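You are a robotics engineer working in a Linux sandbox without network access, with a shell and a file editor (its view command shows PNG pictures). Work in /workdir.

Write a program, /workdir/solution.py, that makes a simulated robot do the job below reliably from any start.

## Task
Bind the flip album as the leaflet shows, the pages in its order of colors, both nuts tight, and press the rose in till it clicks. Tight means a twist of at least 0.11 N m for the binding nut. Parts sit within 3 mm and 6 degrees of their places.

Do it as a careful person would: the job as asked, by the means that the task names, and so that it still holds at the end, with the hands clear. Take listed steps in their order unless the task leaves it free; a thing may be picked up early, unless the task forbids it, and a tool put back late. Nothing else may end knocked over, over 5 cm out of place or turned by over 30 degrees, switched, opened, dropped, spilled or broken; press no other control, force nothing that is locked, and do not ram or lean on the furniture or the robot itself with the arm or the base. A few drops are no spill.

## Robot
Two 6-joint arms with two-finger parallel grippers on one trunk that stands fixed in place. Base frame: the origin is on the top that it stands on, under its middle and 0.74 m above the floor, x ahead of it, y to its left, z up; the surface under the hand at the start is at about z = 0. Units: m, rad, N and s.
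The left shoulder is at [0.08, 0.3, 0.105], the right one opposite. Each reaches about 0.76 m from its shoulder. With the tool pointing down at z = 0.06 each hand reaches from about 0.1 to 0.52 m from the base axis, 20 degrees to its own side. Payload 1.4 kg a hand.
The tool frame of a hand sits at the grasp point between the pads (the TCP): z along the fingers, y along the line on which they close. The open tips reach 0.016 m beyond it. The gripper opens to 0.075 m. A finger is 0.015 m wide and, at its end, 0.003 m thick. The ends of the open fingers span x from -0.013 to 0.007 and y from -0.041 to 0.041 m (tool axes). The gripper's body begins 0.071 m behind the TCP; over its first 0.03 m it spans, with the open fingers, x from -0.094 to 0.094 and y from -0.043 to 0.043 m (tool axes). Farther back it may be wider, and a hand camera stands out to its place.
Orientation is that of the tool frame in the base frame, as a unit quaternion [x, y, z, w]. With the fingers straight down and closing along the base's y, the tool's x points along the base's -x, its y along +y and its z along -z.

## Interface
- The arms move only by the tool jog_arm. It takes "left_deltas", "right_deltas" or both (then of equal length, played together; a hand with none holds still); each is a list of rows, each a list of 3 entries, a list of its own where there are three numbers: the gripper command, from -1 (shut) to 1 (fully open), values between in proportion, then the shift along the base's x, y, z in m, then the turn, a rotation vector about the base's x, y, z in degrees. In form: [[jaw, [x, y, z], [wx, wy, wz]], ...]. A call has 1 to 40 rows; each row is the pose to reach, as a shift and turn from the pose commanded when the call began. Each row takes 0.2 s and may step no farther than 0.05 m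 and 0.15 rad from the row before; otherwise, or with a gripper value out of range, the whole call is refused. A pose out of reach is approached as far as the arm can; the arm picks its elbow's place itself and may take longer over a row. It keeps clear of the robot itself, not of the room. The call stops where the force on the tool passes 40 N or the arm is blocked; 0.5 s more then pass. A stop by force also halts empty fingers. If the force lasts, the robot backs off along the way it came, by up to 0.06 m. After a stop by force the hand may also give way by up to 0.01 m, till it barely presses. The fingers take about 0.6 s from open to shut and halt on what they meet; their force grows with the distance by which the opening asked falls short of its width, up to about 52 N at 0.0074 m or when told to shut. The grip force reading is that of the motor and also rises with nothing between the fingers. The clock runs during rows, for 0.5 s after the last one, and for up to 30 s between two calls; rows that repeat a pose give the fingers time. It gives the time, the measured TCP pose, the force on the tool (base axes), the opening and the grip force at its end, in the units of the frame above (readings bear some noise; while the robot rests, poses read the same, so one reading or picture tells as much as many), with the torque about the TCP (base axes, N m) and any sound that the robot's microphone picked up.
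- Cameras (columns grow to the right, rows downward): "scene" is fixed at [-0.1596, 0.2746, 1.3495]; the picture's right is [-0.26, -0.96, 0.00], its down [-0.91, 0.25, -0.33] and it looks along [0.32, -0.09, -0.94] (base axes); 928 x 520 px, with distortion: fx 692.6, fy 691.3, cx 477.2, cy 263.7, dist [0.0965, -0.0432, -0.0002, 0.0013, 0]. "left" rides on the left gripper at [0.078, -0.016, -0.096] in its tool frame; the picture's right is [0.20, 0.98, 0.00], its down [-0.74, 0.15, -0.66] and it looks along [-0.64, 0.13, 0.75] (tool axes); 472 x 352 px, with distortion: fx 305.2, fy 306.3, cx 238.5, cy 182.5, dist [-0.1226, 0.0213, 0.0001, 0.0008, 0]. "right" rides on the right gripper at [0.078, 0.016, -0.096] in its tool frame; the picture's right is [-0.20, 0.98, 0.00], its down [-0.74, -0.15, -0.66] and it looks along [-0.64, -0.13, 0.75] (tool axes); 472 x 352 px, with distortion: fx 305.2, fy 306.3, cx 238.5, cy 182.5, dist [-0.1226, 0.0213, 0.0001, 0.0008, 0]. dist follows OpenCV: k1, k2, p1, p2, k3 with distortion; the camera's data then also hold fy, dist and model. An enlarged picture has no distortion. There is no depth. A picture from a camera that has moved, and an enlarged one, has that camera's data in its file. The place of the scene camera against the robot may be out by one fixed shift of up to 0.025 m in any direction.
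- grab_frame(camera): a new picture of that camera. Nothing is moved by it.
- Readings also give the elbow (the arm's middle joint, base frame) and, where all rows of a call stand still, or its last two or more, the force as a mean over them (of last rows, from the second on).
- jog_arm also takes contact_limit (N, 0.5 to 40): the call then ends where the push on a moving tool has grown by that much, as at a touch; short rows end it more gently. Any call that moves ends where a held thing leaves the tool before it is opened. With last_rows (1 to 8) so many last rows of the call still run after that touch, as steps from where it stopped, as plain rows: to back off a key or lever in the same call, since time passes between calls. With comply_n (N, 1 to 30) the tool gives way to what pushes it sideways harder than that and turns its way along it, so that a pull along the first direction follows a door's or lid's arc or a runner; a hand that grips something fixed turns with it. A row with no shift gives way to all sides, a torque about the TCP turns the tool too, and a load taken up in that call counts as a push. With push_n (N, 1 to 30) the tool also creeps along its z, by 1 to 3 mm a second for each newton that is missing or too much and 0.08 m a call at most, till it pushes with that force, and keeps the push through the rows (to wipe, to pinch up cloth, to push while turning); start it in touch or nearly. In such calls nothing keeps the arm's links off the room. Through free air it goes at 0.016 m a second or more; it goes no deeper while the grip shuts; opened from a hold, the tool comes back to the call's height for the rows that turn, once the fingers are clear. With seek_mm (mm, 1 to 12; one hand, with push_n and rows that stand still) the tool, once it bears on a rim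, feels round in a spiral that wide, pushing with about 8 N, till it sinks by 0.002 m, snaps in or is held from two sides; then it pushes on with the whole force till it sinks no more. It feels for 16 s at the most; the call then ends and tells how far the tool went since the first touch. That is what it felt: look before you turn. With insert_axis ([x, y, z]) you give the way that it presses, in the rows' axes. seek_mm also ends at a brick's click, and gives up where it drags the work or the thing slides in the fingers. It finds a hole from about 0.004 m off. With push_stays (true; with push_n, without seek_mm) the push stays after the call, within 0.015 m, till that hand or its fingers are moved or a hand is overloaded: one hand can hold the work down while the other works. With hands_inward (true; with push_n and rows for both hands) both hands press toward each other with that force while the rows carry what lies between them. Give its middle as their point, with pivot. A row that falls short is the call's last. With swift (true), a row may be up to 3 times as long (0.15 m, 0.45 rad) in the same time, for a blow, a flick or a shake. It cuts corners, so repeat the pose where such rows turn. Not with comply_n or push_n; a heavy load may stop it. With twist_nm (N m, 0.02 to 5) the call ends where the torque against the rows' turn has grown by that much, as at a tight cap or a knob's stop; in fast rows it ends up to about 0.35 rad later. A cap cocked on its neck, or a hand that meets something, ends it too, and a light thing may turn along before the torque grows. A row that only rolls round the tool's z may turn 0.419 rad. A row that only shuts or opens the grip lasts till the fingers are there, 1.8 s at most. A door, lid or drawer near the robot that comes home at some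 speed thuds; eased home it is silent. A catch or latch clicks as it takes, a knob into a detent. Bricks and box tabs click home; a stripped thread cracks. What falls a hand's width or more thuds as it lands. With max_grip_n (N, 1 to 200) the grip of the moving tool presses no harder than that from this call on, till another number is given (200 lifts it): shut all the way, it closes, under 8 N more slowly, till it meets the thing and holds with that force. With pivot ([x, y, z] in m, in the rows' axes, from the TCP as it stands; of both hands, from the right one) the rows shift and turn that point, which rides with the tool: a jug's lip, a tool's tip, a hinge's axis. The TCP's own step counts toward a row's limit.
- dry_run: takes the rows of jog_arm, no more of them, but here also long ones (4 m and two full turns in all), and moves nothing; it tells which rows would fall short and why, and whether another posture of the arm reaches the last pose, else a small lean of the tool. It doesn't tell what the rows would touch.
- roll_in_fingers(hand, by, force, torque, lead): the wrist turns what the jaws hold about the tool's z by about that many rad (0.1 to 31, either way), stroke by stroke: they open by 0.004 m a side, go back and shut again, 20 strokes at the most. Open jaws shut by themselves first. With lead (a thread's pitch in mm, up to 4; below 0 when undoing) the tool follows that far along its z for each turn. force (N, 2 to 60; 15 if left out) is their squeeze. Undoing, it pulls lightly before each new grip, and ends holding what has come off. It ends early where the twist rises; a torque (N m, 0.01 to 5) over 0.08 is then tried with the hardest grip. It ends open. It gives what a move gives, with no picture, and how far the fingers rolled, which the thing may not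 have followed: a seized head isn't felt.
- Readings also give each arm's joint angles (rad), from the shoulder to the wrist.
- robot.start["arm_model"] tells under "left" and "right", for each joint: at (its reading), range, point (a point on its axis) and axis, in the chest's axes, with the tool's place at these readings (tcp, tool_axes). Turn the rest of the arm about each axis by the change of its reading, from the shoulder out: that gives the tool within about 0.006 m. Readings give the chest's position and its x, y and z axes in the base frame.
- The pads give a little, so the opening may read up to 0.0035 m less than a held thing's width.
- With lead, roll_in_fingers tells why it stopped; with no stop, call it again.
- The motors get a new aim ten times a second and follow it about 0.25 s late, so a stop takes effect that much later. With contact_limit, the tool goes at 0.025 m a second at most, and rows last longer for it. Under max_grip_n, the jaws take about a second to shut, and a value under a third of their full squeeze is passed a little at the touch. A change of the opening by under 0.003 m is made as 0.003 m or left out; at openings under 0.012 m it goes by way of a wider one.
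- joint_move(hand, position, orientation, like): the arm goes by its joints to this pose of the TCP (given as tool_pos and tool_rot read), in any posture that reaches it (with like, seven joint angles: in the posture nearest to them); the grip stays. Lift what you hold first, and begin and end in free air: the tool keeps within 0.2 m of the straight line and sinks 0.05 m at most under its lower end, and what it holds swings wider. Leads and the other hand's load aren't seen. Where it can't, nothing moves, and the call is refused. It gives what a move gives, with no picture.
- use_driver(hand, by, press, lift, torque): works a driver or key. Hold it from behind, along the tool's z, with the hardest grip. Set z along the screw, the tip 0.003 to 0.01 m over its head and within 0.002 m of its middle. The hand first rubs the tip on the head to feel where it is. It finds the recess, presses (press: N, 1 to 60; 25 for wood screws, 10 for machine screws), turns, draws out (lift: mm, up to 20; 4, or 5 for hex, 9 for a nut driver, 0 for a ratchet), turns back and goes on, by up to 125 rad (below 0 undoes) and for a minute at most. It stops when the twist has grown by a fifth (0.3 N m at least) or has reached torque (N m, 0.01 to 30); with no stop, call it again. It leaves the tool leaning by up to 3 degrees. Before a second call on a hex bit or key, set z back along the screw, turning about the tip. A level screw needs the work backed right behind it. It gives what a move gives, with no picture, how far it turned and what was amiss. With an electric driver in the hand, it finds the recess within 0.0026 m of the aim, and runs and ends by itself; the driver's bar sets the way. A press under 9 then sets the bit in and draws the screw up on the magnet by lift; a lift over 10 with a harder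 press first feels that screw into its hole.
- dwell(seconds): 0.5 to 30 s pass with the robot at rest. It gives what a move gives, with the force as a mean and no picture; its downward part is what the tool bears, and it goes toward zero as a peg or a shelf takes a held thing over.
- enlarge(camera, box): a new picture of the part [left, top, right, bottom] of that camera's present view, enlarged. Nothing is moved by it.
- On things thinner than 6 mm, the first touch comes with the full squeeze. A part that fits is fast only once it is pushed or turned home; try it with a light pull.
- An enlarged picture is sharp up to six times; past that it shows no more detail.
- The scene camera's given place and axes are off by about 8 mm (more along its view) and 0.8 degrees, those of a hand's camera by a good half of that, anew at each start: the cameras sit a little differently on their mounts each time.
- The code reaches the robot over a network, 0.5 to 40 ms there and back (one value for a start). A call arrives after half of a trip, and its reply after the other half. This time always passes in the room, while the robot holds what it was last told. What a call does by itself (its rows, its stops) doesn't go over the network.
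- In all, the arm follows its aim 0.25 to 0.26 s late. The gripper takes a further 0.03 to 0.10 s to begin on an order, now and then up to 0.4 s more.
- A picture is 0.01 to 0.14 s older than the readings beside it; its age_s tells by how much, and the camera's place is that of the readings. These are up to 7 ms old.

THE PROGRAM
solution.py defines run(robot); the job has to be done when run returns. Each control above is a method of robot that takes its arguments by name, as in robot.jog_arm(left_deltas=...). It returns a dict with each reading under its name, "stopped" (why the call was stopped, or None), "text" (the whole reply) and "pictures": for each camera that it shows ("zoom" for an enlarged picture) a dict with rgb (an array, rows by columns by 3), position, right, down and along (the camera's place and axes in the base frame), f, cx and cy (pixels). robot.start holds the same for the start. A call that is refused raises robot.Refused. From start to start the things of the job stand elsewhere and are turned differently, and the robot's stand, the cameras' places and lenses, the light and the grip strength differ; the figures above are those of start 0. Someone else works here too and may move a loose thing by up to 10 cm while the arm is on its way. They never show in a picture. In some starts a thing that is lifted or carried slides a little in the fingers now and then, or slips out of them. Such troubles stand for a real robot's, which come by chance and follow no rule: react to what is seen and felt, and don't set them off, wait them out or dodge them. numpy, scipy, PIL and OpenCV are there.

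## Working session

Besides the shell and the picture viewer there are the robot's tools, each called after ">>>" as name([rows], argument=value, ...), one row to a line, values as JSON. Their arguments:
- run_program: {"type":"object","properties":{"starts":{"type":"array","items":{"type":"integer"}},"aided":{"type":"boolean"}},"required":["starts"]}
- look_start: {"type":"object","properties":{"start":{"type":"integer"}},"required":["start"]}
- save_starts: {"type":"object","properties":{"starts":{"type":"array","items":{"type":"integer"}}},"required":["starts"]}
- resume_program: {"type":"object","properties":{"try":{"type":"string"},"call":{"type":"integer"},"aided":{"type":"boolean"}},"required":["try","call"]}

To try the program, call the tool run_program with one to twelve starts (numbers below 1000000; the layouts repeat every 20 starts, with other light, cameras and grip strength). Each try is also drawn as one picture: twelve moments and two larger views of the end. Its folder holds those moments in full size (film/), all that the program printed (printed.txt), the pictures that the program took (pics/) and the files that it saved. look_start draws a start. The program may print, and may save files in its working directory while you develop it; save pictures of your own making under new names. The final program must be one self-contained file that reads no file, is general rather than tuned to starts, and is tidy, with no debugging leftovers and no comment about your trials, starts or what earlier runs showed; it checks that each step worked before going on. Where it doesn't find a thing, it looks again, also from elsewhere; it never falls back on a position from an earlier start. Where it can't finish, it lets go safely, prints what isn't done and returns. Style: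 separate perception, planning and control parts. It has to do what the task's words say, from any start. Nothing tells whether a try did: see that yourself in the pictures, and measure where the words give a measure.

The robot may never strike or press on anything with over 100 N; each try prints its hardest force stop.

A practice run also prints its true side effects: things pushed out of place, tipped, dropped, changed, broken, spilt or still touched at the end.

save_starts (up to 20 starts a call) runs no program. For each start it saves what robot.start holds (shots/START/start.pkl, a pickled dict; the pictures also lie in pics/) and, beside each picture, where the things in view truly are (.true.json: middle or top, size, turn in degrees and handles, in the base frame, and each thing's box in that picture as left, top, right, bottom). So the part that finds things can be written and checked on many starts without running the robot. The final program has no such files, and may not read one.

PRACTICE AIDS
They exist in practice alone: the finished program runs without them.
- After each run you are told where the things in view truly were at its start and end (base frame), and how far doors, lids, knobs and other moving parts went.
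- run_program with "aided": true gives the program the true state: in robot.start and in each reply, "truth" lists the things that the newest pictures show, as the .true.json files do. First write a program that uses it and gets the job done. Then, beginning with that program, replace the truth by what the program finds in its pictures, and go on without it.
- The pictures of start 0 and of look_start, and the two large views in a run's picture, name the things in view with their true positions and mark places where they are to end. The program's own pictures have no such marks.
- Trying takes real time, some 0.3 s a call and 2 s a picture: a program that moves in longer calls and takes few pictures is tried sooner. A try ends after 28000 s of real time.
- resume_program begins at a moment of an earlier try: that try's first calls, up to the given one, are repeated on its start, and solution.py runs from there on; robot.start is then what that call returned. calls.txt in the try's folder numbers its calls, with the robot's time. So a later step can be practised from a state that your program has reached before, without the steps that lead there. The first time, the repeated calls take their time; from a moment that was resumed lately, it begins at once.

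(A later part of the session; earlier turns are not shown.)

View /workdir/v/m0.png

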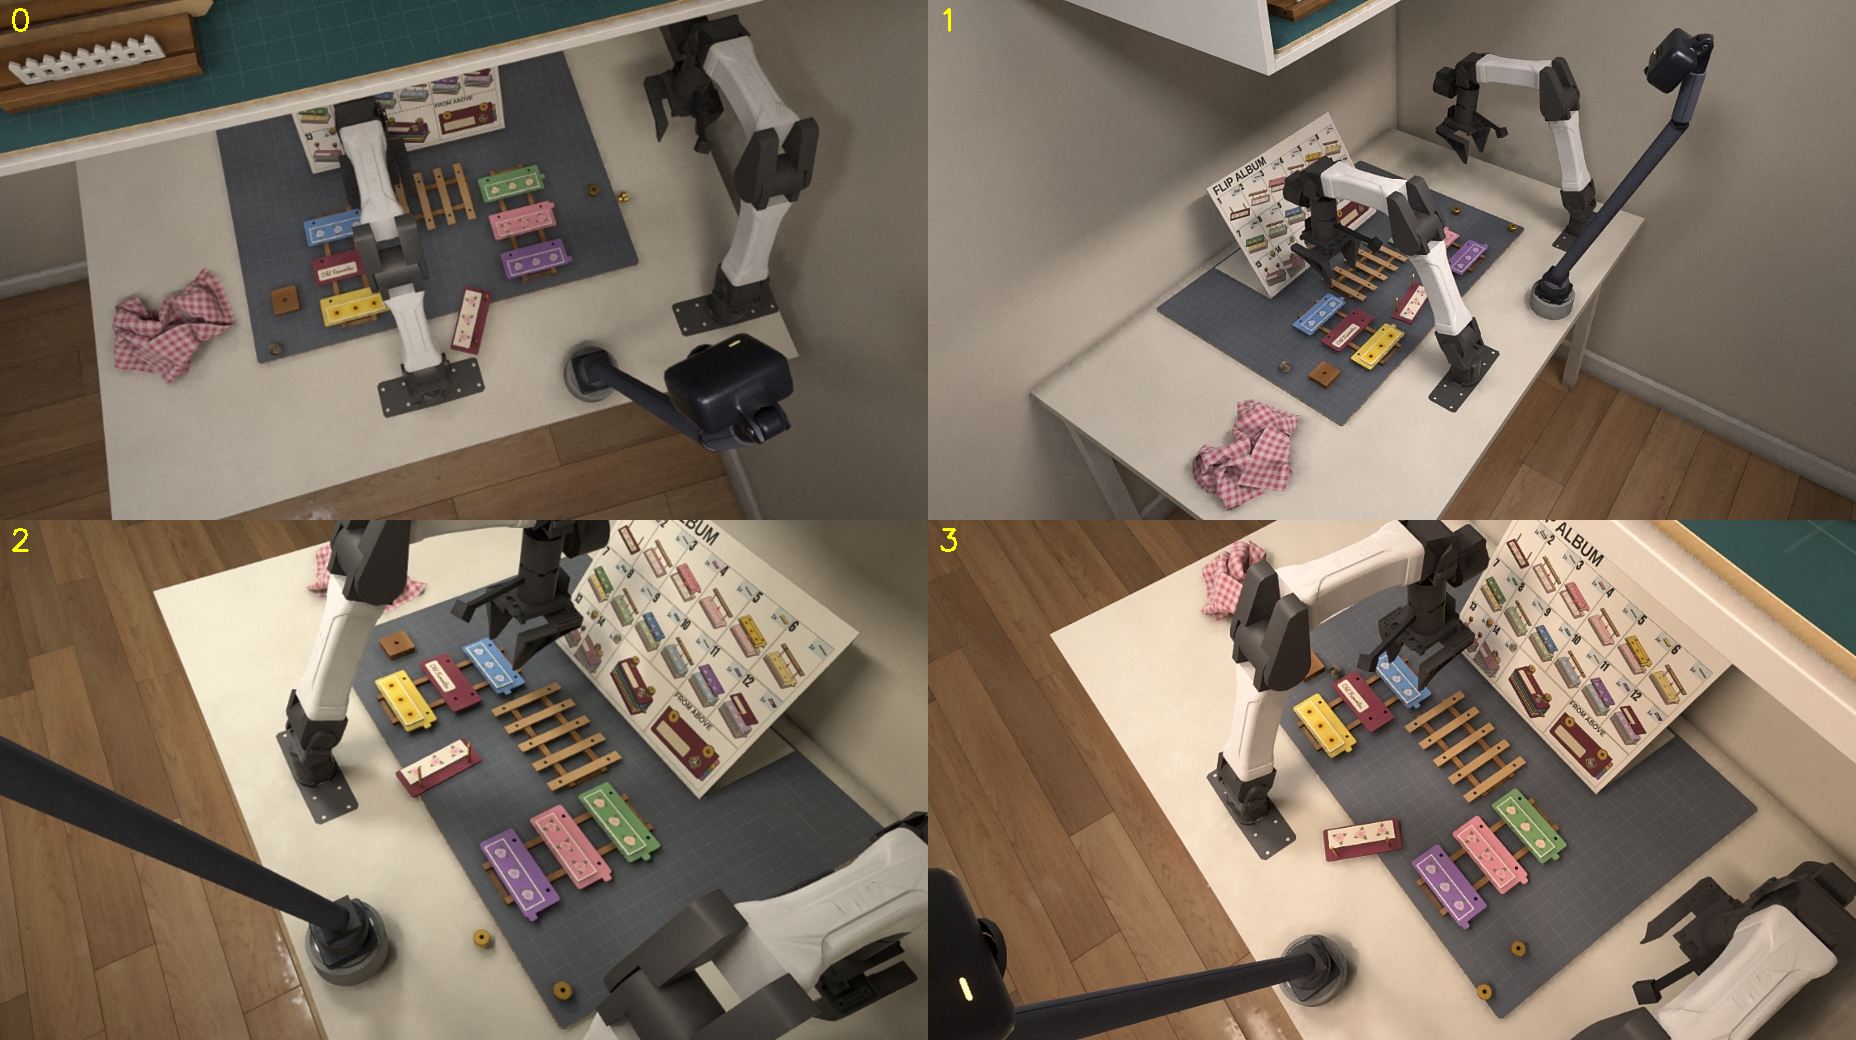

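View /workdir/v/m1.png

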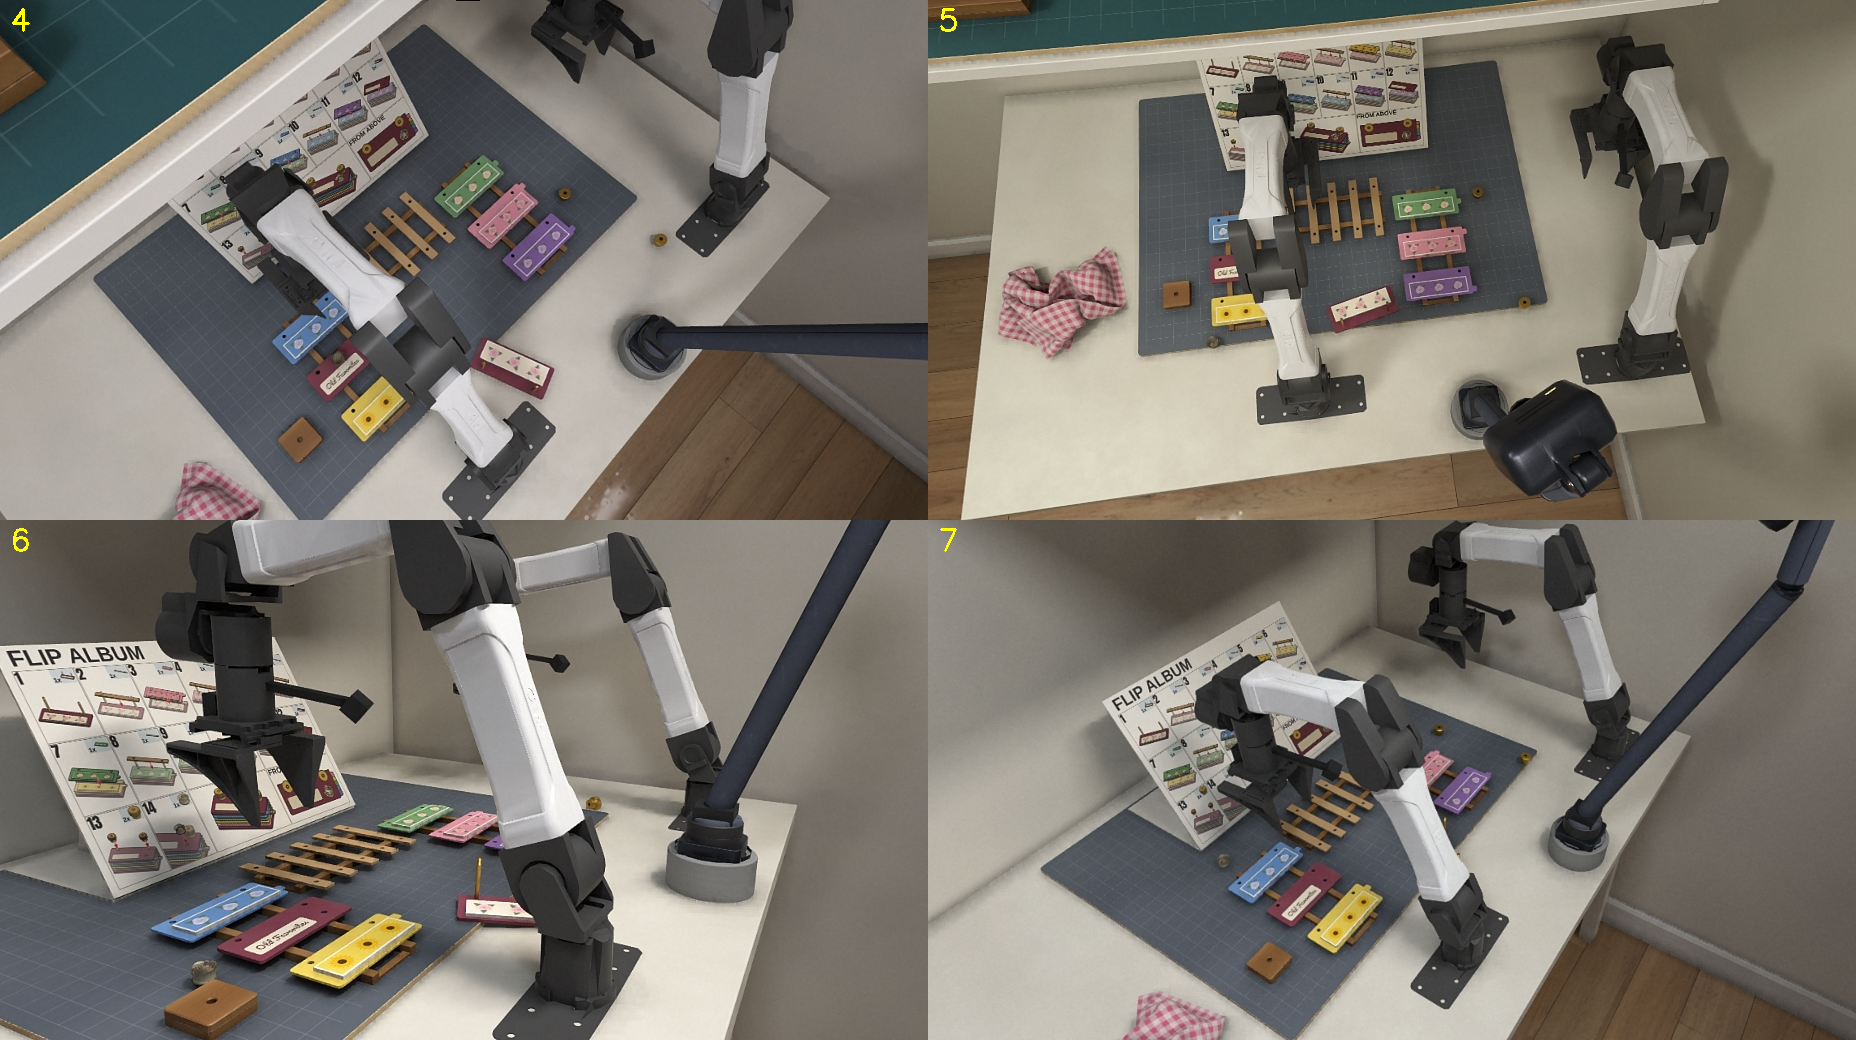

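View /workdir/v/m2.png

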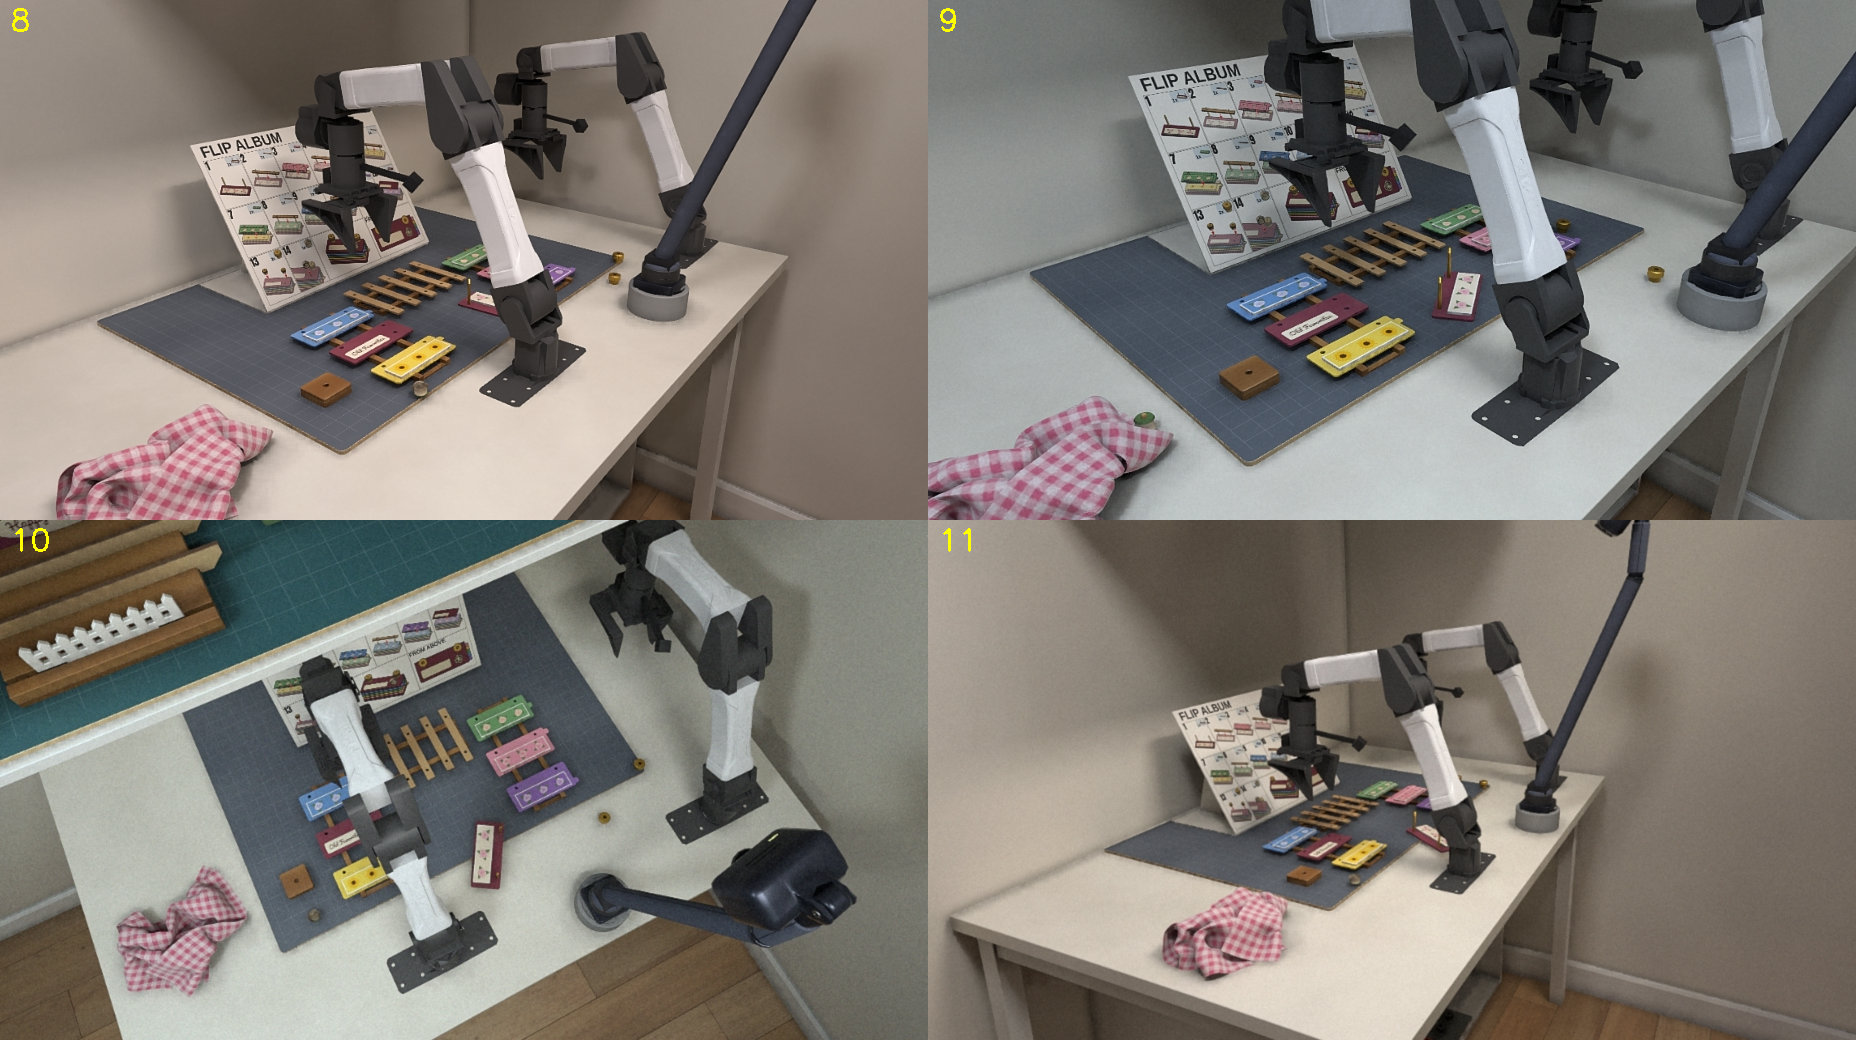

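View /workdir/v/m3.png

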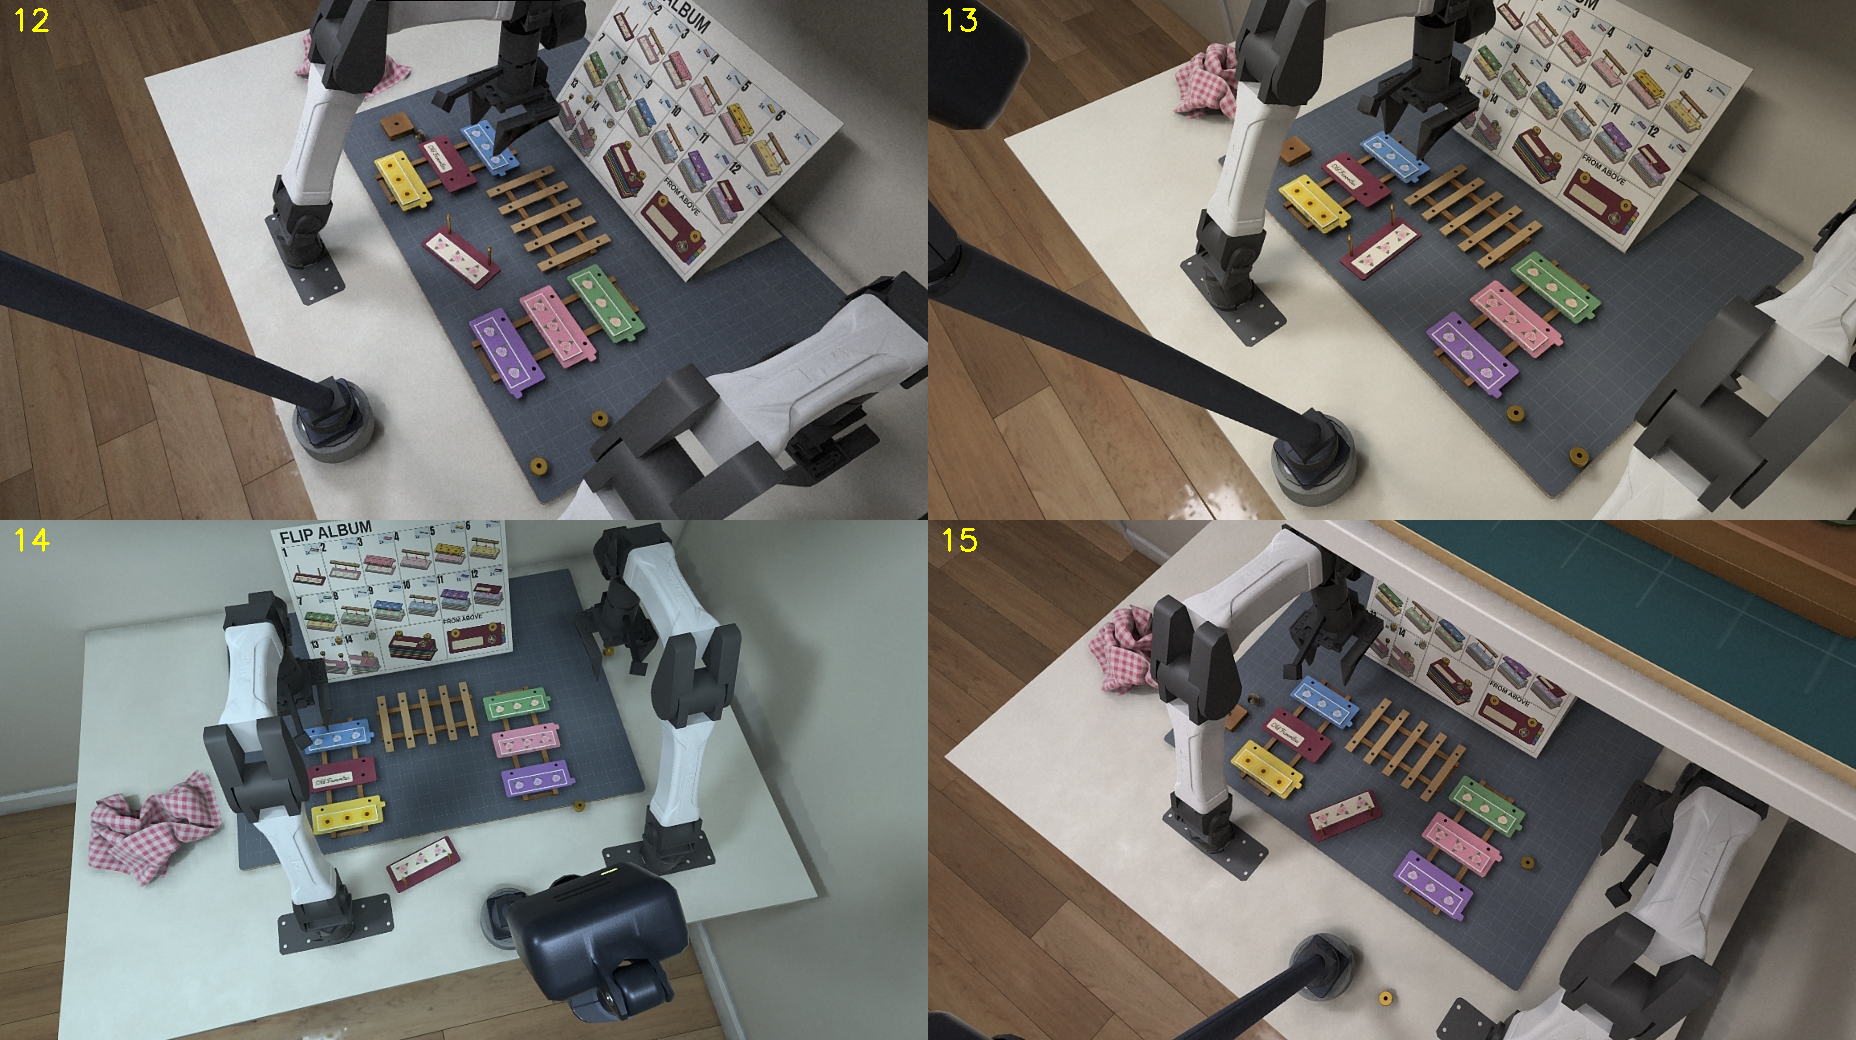

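View /workdir/v/m4.png

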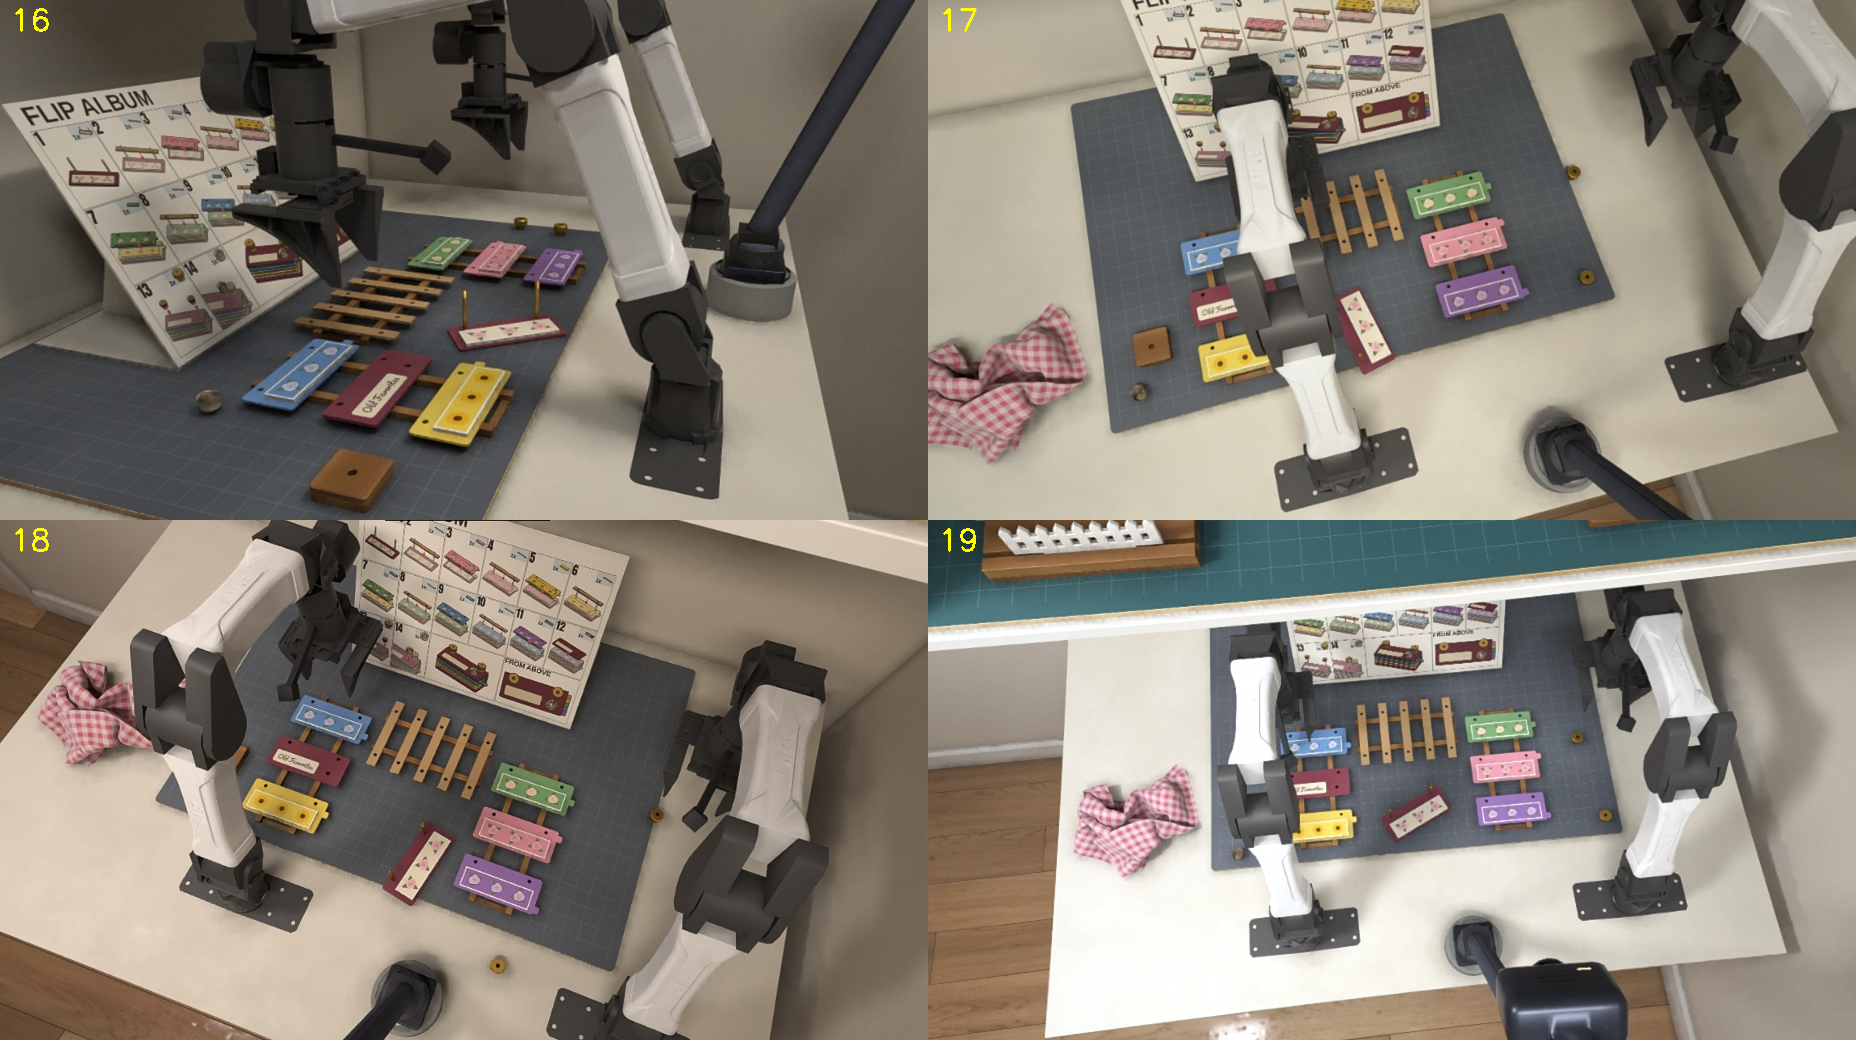

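```bash
cd /workdir; python3 - <<'E'
import json
for s in range(20):
    T={}
    for c in ('scene','left','right'):
        t=json.load(open(f'shots/{s}/pics/000_{c}.true.json'))
        for th in t['things']: T[(th['name'],tuple(th['centre']))]=th
    o=[]
    for k,th in sorted(T.items()):
        if th['name'] in('back cover','binding nut','paper rose','front cover') or th['name'] not in ('album page','spacer strip','page rest','spacer rest'):
            o.append(f"{th['name'].split()[0]}{th['centre']} y{th['yaw']:.0f} t{th['tilt']}")
    print(s,' | '.join(o))
E
```

```text
0 back[0.164, 0.191, 0.031] y152 t4 | binding[0.336, -0.183, 0.01] y19 t72 | binding[0.365, -0.126, 0.015] y-45 t0 | front[0.34, 0.405, 0.017] y-90 t0 | paper[0.207, 0.57, 0.016] y97 t0
1 back[0.273, 0.188, 0.033] y-81 t0 | binding[0.204, -0.192, 0.015] y-62 t0 | binding[0.368, -0.17, 0.015] y46 t0 | front[0.342, 0.35, 0.017] y-91 t0 | paper[0.387, 0.513, 0.016] y-135 t0
2 back[0.233, 0.209, 0.033] y-174 t0 | binding[0.157, -0.075, 0.009] y24 t0 | binding[0.213, -0.184, 0.015] y172 t0 | front[0.329, 0.358, 0.017] y-89 t0
3 back[0.179, 0.131, 0.032] y152 t5 | binding[0.189, -0.178, 0.015] y178 t0 | binding[0.271, -0.162, 0.015] y-56 t0 | front[0.337, 0.351, 0.017] y-90 t0 | paper[0.332, 0.437, 0.016] y60 t0
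4 back[0.142, 0.178, 0.03] y19 t3 | binding[0.105, -0.169, 0.009] y59 t0 | binding[0.285, -0.121, 0.015] y119 t0 | front[0.347, 0.357, 0.017] y-91 t0 | paper[0.359, 0.364, 0.029] y99 t27
5 back[0.219, 0.189, 0.033] y104 t0 | binding[0.189, -0.119, 0.015] y114 t0 | binding[0.434, -0.069, 0.015] y-70 t0 | front[0.332, 0.409, 0.017] y-89 t0 | paper[0.186, 0.472, 0.016] y177 t0
6 back[0.162, 0.193, 0.031] y-153 t4 | binding[0.225, -0.243, 0.011] y-28 t90 | binding[0.353, -0.21, 0.015] y174 t0 | front[0.336, 0.356, 0.017] y-90 t0 | paper[0.34, 0.455, 0.016] y-116 t0
7 back[0.192, 0.156, 0.033] y136 t0 | binding[0.185, -0.165, 0.015] y-35 t0 | binding[0.381, -0.146, 0.015] y-55 t0 | front[0.329, 0.359, 0.017] y-90 t0 | paper[0.493, 0.383, 0.016] y-131 t0
8 back[0.215, 0.177, 0.033] y5 t0 | binding[0.107, -0.056, 0.009] y64 t0 | binding[0.143, -0.144, 0.015] y-127 t0 | front[0.29, 0.405, 0.017] y-90 t0 | paper[0.144, 0.462, 0.016] y-54 t0
9 back[0.265, 0.217, 0.033] y-57 t0 | binding[0.1, -0.025, 0.009] y0 t0 | binding[0.284, -0.069, 0.015] y15 t0 | front[0.346, 0.401, 0.017] y-91 t0 | paper[0.323, 0.648, 0.011] y58 t176
10 back[0.18, 0.143, 0.032] y148 t4 | binding[0.141, -0.092, 0.009] y-31 t0 | binding[0.205, -0.211, 0.015] y-21 t0 | front[0.34, 0.355, 0.017] y-90 t0 | paper[0.224, 0.481, 0.016] y-125 t0
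11 back[0.176, 0.191, 0.031] y-28 t4 | binding[0.201, -0.19, 0.015] y76 t0 | front[0.354, 0.353, 0.017] y-91 t0 | paper[0.218, 0.46, 0.016] y-35 t0
12 back[0.278, 0.164, 0.033] y-72 t0 | binding[0.207, -0.183, 0.015] y-75 t0 | binding[0.313, -0.169, 0.015] y-33 t0 | front[0.35, 0.349, 0.017] y-91 t0 | paper[0.336, 0.432, 0.016] y-133 t0
13 back[0.282, 0.216, 0.033] y4 t0 | binding[0.231, -0.119, 0.015] y-79 t0 | binding[0.249, -0.207, 0.015] y144 t0 | front[0.34, 0.355, 0.017] y-90 t0
14 back[0.134, 0.131, 0.027] y106 t0 | binding[0.182, -0.182, 0.009] y-157 t0 | binding[0.515, -0.34, 0.011] y-168 t90 | front[0.34, 0.255, 0.017] y-90 t0 | paper[0.336, 0.399, 0.016] y-123 t27
15 back[0.222, 0.134, 0.033] y149 t0 | binding[0.022, -0.109, 0.009] y41 t0 | binding[0.337, -0.177, 0.015] y13 t0 | front[0.293, 0.304, 0.017] y-89 t0 | paper[0.303, 0.418, 0.016] y142 t0
16 back[0.262, 0.189, 0.033] y-143 t0 | binding[0.283, -0.182, 0.015] y-130 t0 | binding[0.354, -0.193, 0.015] y125 t0 | front[0.34, 0.355, 0.017] y-90 t0 | paper[0.48, 0.43, 0.016] y75 t0
17 back[0.252, 0.233, 0.033] y12 t0 | binding[0.241, -0.129, 0.015] y-78 t0 | binding[0.423, -0.174, 0.009] y105 t0 | front[0.345, 0.409, 0.017] y-89 t0 | paper[0.239, 0.565, 0.016] y-29 t0
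18 back[0.193, 0.064, 0.033] y-11 t0 | binding[0.088, -0.106, 0.009] y-121 t0 | binding[0.402, -0.269, 0.015] y-54 t0 | front[0.29, 0.305, 0.017] y-90 t0
19 back[0.259, 0.071, 0.033] y-64 t0 | binding[0.213, -0.282, 0.015] y14 t0 | binding[0.376, -0.261, 0.015] y9 t0 | front[0.338, 0.259, 0.017] y-91 t0 | paper[0.214, 0.413, 0.016] y-35 t0
```

```bash
cd /workdir; cat > solution.py <<'E'
import numpy as np, cv2
def run(robot):
    rows=[[1,[0,0.03*i,0.01*i],[0,0,0]] for i in range(1,8)]
    r=robot.jog_arm(left_deltas=rows)
    print(r['text']); print(r.keys(), r['pictures'].keys())
    for i,b in enumerate([[355,0,505,110],[480,10,640,130],[345,90,500,190],[470,100,620,215],[370,285,470,395],[230,165,380,320],[440,230,590,400],[360,170,510,290]]):
        r=robot.enlarge(camera='scene',box=b)
        p=r['pictures']['zoom']
        print({k:(v if k!='rgb' else v.shape) for k,v in p.items()})
    print(r['text'])
    r=robot.enlarge(camera='left',box=[100,100,200,200]); p=r['pictures']['zoom']
    print({k:(v if k!='rgb' else v.shape) for k,v in p.items()})
    r=robot.enlarge(camera='left',box=[0,0,472,352]); p=r['pictures']['zoom']
    print({k:(v if k!='rgb' else v.shape) for k,v in p.items()})
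    print(r['text'])
    print(r.get('truth'))
E
```

```text
(no output)
```

>>> run_program(starts=[18], aided=true)

```text
start 18: the program ran to its end; ended at 2 s after 11 calls; force stops 0; side effects: none; picture: runs/003_start18/film.png
truly, at the start (base frame, m): back cover middle [0.193, 0.064, 0.033], turned -11.0 degrees; spacer strip middle [0.385, 0.206, 0.017], turned 0.0 degrees; album page middle [0.29, -0.069, 0.019], turned -90.0 degrees; spacer strip middle [0.385, 0.163, 0.017], turned 0.0 degrees; album page middle [0.204, 0.301, 0.019], turned -90.0 degrees; spacer strip middle [0.385, 0.12, 0.017], turned 0.0 degrees; album page middle [0.376, -0.069, 0.019], turned -90.0 degrees; spacer strip middle [0.385, 0.077, 0.017], turned 0.0 degrees; album page middle [0.376, 0.301, 0.019], turned -90.0 degrees; spacer strip middle [0.385, 0.034, 0.017], turned 0.0 degrees; album page middle [0.204, -0.069, 0.017], turned -90.0 degrees; front cover middle [0.29, 0.305, 0.017], turned -90.0 degrees; binding nut middle [0.088, -0.106, 0.009], turned -121.0 degrees; binding nut middle [0.402, -0.269, 0.015], turned -54.0 degrees; page rest middle [0.29, 0.305, 0.011], turned -90.0 degrees; spacer rest middle [0.385, 0.12, 0.011], turned -90.0 degrees
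truly, at the end (base frame, m): back cover middle [0.193, 0.064, 0.033], turned -11.0 degrees; spacer strip middle [0.385, 0.206, 0.017], turned 0.0 degrees; album page middle [0.29, -0.069, 0.019], turned -90.0 degrees; spacer strip middle [0.385, 0.163, 0.017], turned 0.0 degrees; album page middle [0.204, 0.301, 0.019], turned -90.0 degrees; spacer strip middle [0.385, 0.12, 0.017], turned 0.0 degrees; album page middle [0.376, -0.069, 0.019], turned -90.0 degrees; spacer strip middle [0.385, 0.077, 0.017], turned 0.0 degrees; album page middle [0.376, 0.301, 0.019], turned -90.0 degrees; spacer strip middle [0.385, 0.034, 0.017], turned 0.0 degrees; album page middle [0.204, -0.069, 0.017], turned -90.0 degrees; front cover middle [0.29, 0.305, 0.017], turned -90.0 degrees; binding nut middle [0.088, -0.106, 0.009], turned -121.0 degrees; binding nut middle [0.402, -0.269, 0.015], turned -54.0 degrees; page rest middle [0.29, 0.305, 0.011], turned -90.0 degrees; rose holder middle [0.25, 0.435, 0.013], turned -90.0 degrees
, -0.0018]), 'down': array([0.7514, 0.1602, 0.64  ]), 'along': array([ 0.6264,  0.1312, -0.7683]), 'f': 269.0, 'cx': 239.6, 'cy': 182.4, 'age_s': 0.093, 'rgb': (351, 472, 3)}
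0.88 times; it has an f, cx and cy of its own
[{'name': 'back cover', 'centre': [0.193, 0.064, 0.033], 'size': [0.13, 0.056, 0.053], 'yaw': -11.0, 'tilt': 0, 'foot_top_z': [0.006, 0.059]}, {'name': 'spacer strip', 'centre': [0.385, 0.206, 0.017], 'size': [0.13, 0.016, 0.004], 'yaw': 0.0, 'tilt': 0, 'foot_top_z': [0.015, 0.019]}, {'name': 'album page', 'centre': [0.29, -0.069, 0.019], 'size': [0.138, 0.056, 0.007], 'yaw': -90.0, 'tilt': 0, 'foot_top_z': [0.015, 0.022]}, {'name': 'spacer strip', 'centre': [0.385, 0.163, 0.017], 'size': [0.13, 0.016, 0.004], 'yaw': 0.0, 'tilt': 0, 'foot_top_z': [0.015, 0.019]}, {'name': 'album page', 'centre': [0.204, 0.301, 0.019], 'size': [0.138, 0.056, 0.007], 'yaw': -90.0, 'tilt': 0, 'foot_top_z': [0.015, 0.022]}, {'name': 'spacer strip', 'centre': [0.385, 0.12, 0.017], 'size': [0.13, 0.016, 0.004], 'yaw': 0.0, 'tilt': 0, 'foot_top_z': [0.015, 0.019]}, {'name': 'album page', 'centre': [0.376, -0.069, 0.019], 'size': [0.138, 0.056, 0.007], 'yaw': -90.0, 'tilt': 0, 'foot_top_z': [0.015, 0.022]}, {'name': 'spacer strip', 'centre': [0.385, 0.077, 0.017], 'size': [0.13, 0.016, 0.004], 'yaw': 0.0, 'tilt': 0, 'foot_top_z': [0.015, 0.019]}, {'name': 'album page', 'centre': [0.376, 0.301, 0.019], 'size': [0.138, 0.056, 0.007], 'yaw': -90.0, 'tilt': 0, 'foot_top_z': [0.015, 0.022]}, {'name': 'spacer strip', 'centre': [0.385, 0.034, 0.017], 'size': [0.13, 0.016, 0.004], 'yaw': 0.0, 'tilt': 0, 'foot_top_z': [0.015, 0.019]}, {'name': 'album page', 'centre': [0.204, -0.069, 0.017], 'size': [0.138, 0.056, 0.003], 'yaw': -90.0, 'tilt': 0, 'foot_top_z': [0.015, 0.018]}, {'name': 'front cover', 'centre': [0.29, 0.305, 0.017], 'size': [0.13, 0.056, 0.004], 'yaw': -90.0, 'tilt': 0, 'foot_top_z': [0.015, 0.019]}, {'name': 'binding nut', 'centre': [0.088, -0.106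, 0.009], 'size': [0.022, 0.022, 0.018], 'yaw': -121.0, 'tilt': 0, 'foot_top_z': [0.0, 0.018]}, {'name': 'binding nut', 'centre': [0.402, -0.269, 0.015], 'size': [0.022, 0.022, 0.018], 'yaw': -54.0, 'tilt': 0, 'foot_top_z': [0.006, 0.024]}, {'name': 'page rest', 'centre': [0.29, 0.305, 0.011], 'size': [0.07, 0.25, 0.009], 'yaw': -90.0, 'tilt': 0, 'foot_top_z': [0.006, 0.015]}, {'name': 'rose holder', 'centre': [0.25, 0.435, 0.013], 'size': [0.05, 0.05, 0.014], 'yaw': -90.0, 'tilt': 0, 'foot_top_z': [0.006, 0.02]}]
```

```bash
cd /workdir; ls -R runs/003_start18; cat runs/003_start18/printed.txt | cut -c1-400 | head -50; cat runs/003_start18/calls.txt
```

```text
runs/003_start18:
calls.txt
film
film.png
pics
printed.txt
solution.py

runs/003_start18/film:
00_0s.png
01_0s.png
02_0s.png
03_0s.png
04_0s.png
05_0s.png
06_2s.png
07_2s.png
08_2s.png
09_2s.png
10_2s.png
11_2s.png

runs/003_start18/pics:
000_left.json
000_left.png
000_right.json
000_right.png
000_scene.json
000_scene.png
002_zoom.json
002_zoom.png
003_zoom.json
003_zoom.png
004_zoom.json
004_zoom.png
005_zoom.json
005_zoom.png
006_zoom.json
006_zoom.png
007_zoom.json
007_zoom.png
008_zoom.json
008_zoom.png
009_zoom.json
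009_zoom.png
010_zoom.json
010_zoom.png
011_zoom.json
011_zoom.png
time: 1.2
left_tool_pos: [0.3901, 0.369, 0.1465]
left_tool_rot: [-0.003, 1.0, -0.004, -0.011]
left_wrist_force: [-3.5, -1.3, -1.1]
left_wrist_torque: [0.03, 0.03, 0.06]
left_opening: 0.075
left_grip_force: 0.1
left_joint angles: [-0.185, 0.461, 0.0, 1.175, 1.529, 1.567, -0.178]
left_elbow: [0.1952, 0.325, 0.341]
left hand out of reach, approached as far as the arm can: row 3 (row 3: joint 4 at its end (1 is at the shoulder); short by 0.017 m and 0.0 rad)
right_tool_pos: [0.3966, -0.2953, 0.1246]
right_tool_rot: [0.0, 1.0, 0.003, -0.009]
right_wrist_force: [-1.7, -0.5, 0.2]
right_wrist_torque: [-0.01, 0.02, 0.01]
right_opening: 0.075
right_grip_force: 0.0
right_joint angles: [0.009, 0.445, 0.0, 1.285, 1.429, 1.564, 0.009]
right_elbow: [0.1939, -0.2991, 0.343]
left joints allow a turn about the tool's z of: [1.92, -2.269]
chest position: [-0.0, -0.0002, 0.1049]
chest axes: [[1.0, 0.0, 0.0], [0.0, 1.0, 0.0], [0.0, 0.0, 1.0]]
dict_keys(['stopped', 'text', 'time', 'left_tool_pos', 'left_tool_rot', 'left_wrist_force', 'left_wrist_torque', 'left_opening', 'left_grip_force', 'left_joint angles', 'left_elbow', 'left hand out of reach, approached as far as the arm can', 'right_tool_pos', 'right_tool_rot', 'right_wrist_force', 'right_wrist_torque', 'right_opening', 'right_grip_force', 'right_joint angles', 'right_elbow', "lef
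{'position': array([-0.0399, -0.0961,  0.9541]), 'right': array([ 0.3504, -0.9366,  0.    ]), 'down': array([-0.8646, -0.3234, -0.3846]), 'along': array([ 0.3603,  0.1348, -0.9231]), 'f': 2945.9, 'cx': 690.9, 'cy': 1258.1, 'age_s': 0.095, 'rgb': (518, 928, 3)}
{'position': array([-0.0399, -0.0961,  0.9541]), 'right': array([ 0.3504, -0.9366,  0.    ]), 'down': array([-0.8646, -0.3234, -0.3846]), 'along': array([ 0.3603,  0.1348, -0.9231]), 'f': 2671.8, 'cx': 104.5, 'cy': 1100.5, 'age_s': 0.102, 'rgb': (518, 928, 3)}
{'position': array([-0.0399, -0.0961,  0.9541]), 'right': array([ 0.3504, -0.9366,  0.    ]), 'down': array([-0.8646, -0.3234, -0.3846]), 'along': array([ 0.3603,  0.1348, -0.9231]), 'f': 3176.7, 'cx': 748.2, 'cy': 902.3, 'age_s': 0.119, 'rgb': (518, 928, 3)}
{'position': array([-0.0399, -0.0961,  0.9541]), 'right': array([ 0.3504, -0.9366,  0.    ]), 'down': array([-0.8646, -0.3234, -0.3846]), 'along': array([ 0.3603,  0.1348, -0.9231]), 'f': 2754.1, 'cx': 158.9, 'cy': 737.9, 'age_s': 0.102, 'rgb': (518, 928, 3)}
{'position': array([-0.0399, -0.0961,  0.9541]), 'right': array([ 0.3504, -0.9366,  0.    ]), 'down': array([-0.8646, -0.3234, -0.3846]), 'along': array([ 0.3603,  0.1348, -0.9231]), 'f': 2872.8, 'cx': 733.7, 'cy': -100.8, 'age_s': 0.109, 'rgb': (518, 928, 3)}
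{'position': array([-0.0399, -0.0961,  0.9541]), 'right': array([ 0.3504, -0.9366,  0.    ]), 'down': array([-0.8646, -0.3234, -0.3846]), 'along': array([ 0.3603,  0.1348, -0.9231]), 'f': 2036.6, 'cx': 1034.9, 'cy': 329.8, 'age_s': 0.126, 'rgb': (518, 928, 3)}
{'position': array([-0.0399, -0.0961,  0.9541]), 'right': array([ 0.3504, -0.9366,  0.    ]), 'down': array([-0.8646, -0.3234, -0.3846]), 'along': array([ 0.3603,  0.1348, -0.9231]), 'f': 1857.8, 'cx': 349.0, 'cy': 103.0, 'age_s': 0.109, 'rgb': (518, 928, 3)}
{'position': array([-0.0399, -0.0961,  0.9541]), 'right': array([ 0.3504, -0.9366,  0.    ]), 'down': array([-0.8646, -0.3234, -0.3846]), 'along': array([ 0.3603,  0.1348, -0.9231]), 'f': 2625.4, 'cx': 645.6, 'cy': 404.5, 'age_s': 0.116, 'rgb': (518, 928, 3)}
4.32 times; it has an f, cx and cy of its own
{'position': array([0.3146, 0.3533, 0.2442]), 'right': array([-0.2071,  0.9783, -0.0018]), 'down': array([0.7514, 0.1602, 0.64  ]), 'along': array([ 0.6264,  0.1312, -0.7683]), 'f': 1038.6, 'cx': 546.0, 'cy': 289.9, 'age_s': 0.119, 'rgb': (351, 472, 3)}
{'position': array([0.3146, 0.3533, 0.2442]), 'right': array([-0.2071,  0.9783, -0.0018]), 'down': array([0.7514, 0.1602, 0.64  ]), 'along': array([ 0.6264,  0.1312, -0.7683]), 'f': 269.0, 'cx': 239.6, 'cy': 182.4, 'age_s': 0.093, 'rgb': (351, 472, 3)}
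0.88 times; it has an f, cx and cy of its own
[{'name': 'back cover', 'centre': [0.193, 0.064, 0.033], 'size': [0.13, 0.056, 0.053], 'yaw': -11.0, 'tilt': 0, 'foot_top_z': [0.006, 0.059]}, {'name': 'spacer strip', 'centre': [0.385, 0.206, 0.017], 'size': [0.13, 0.016, 0.004], 'yaw': 0.0, 'tilt': 0, 'foot_top_z': [0.015, 0.019]}, {'name': 'album page', 'centre': [0.29, -0.069, 0.019], 'size': [0.138, 0.056, 0.007], 'yaw': -90.0, 'tilt': 0, 'fo
1 1.2 s jog_arm
2 1.2 s enlarge
3 1.2 s enlarge
4 1.3 s enlarge
5 1.3 s enlarge
6 1.4 s enlarge
7 1.4 s enlarge
8 1.5 s enlarge
9 1.5 s enlarge
10 1.6 s enlarge
11 1.6 s enlarge
```

View /workdir/runs/003_start18/film.png

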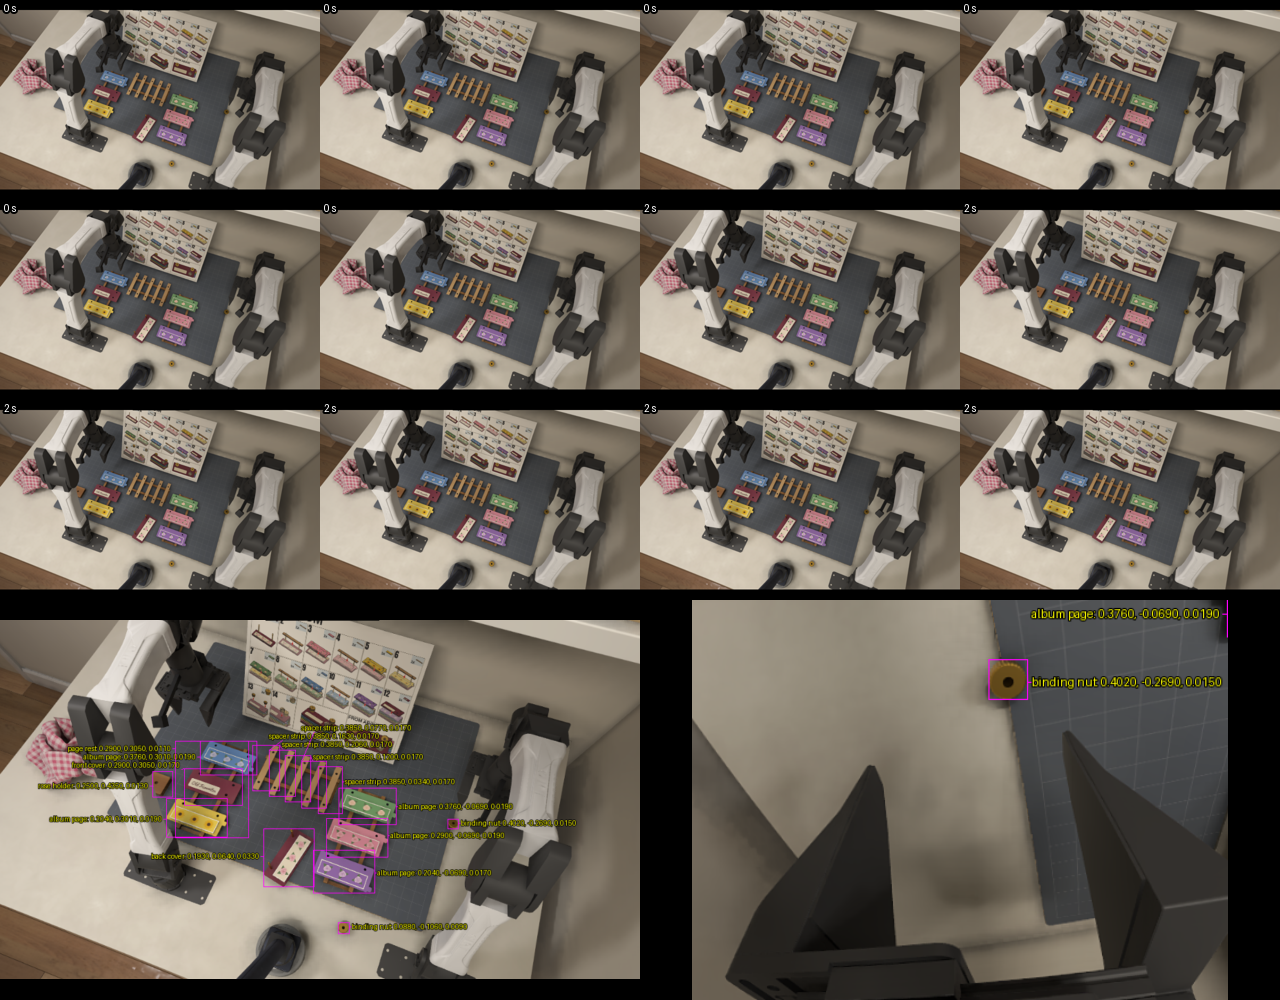

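```bash
cd /workdir; python3 - <<'E'
import cv2, numpy as np
ims=[cv2.imread(f'runs/003_start18/pics/{i:03d}_zoom.png') for i in range(2,10)]
cv2.imwrite('v/a.png',np.vstack([np.hstack(ims[:2]),np.hstack(ims[2:4])]))
cv2.imwrite('v/b.png',np.vstack([np.hstack(ims[4:6]),np.hstack(ims[6:8])]))
E
```

```text
(no output)
```

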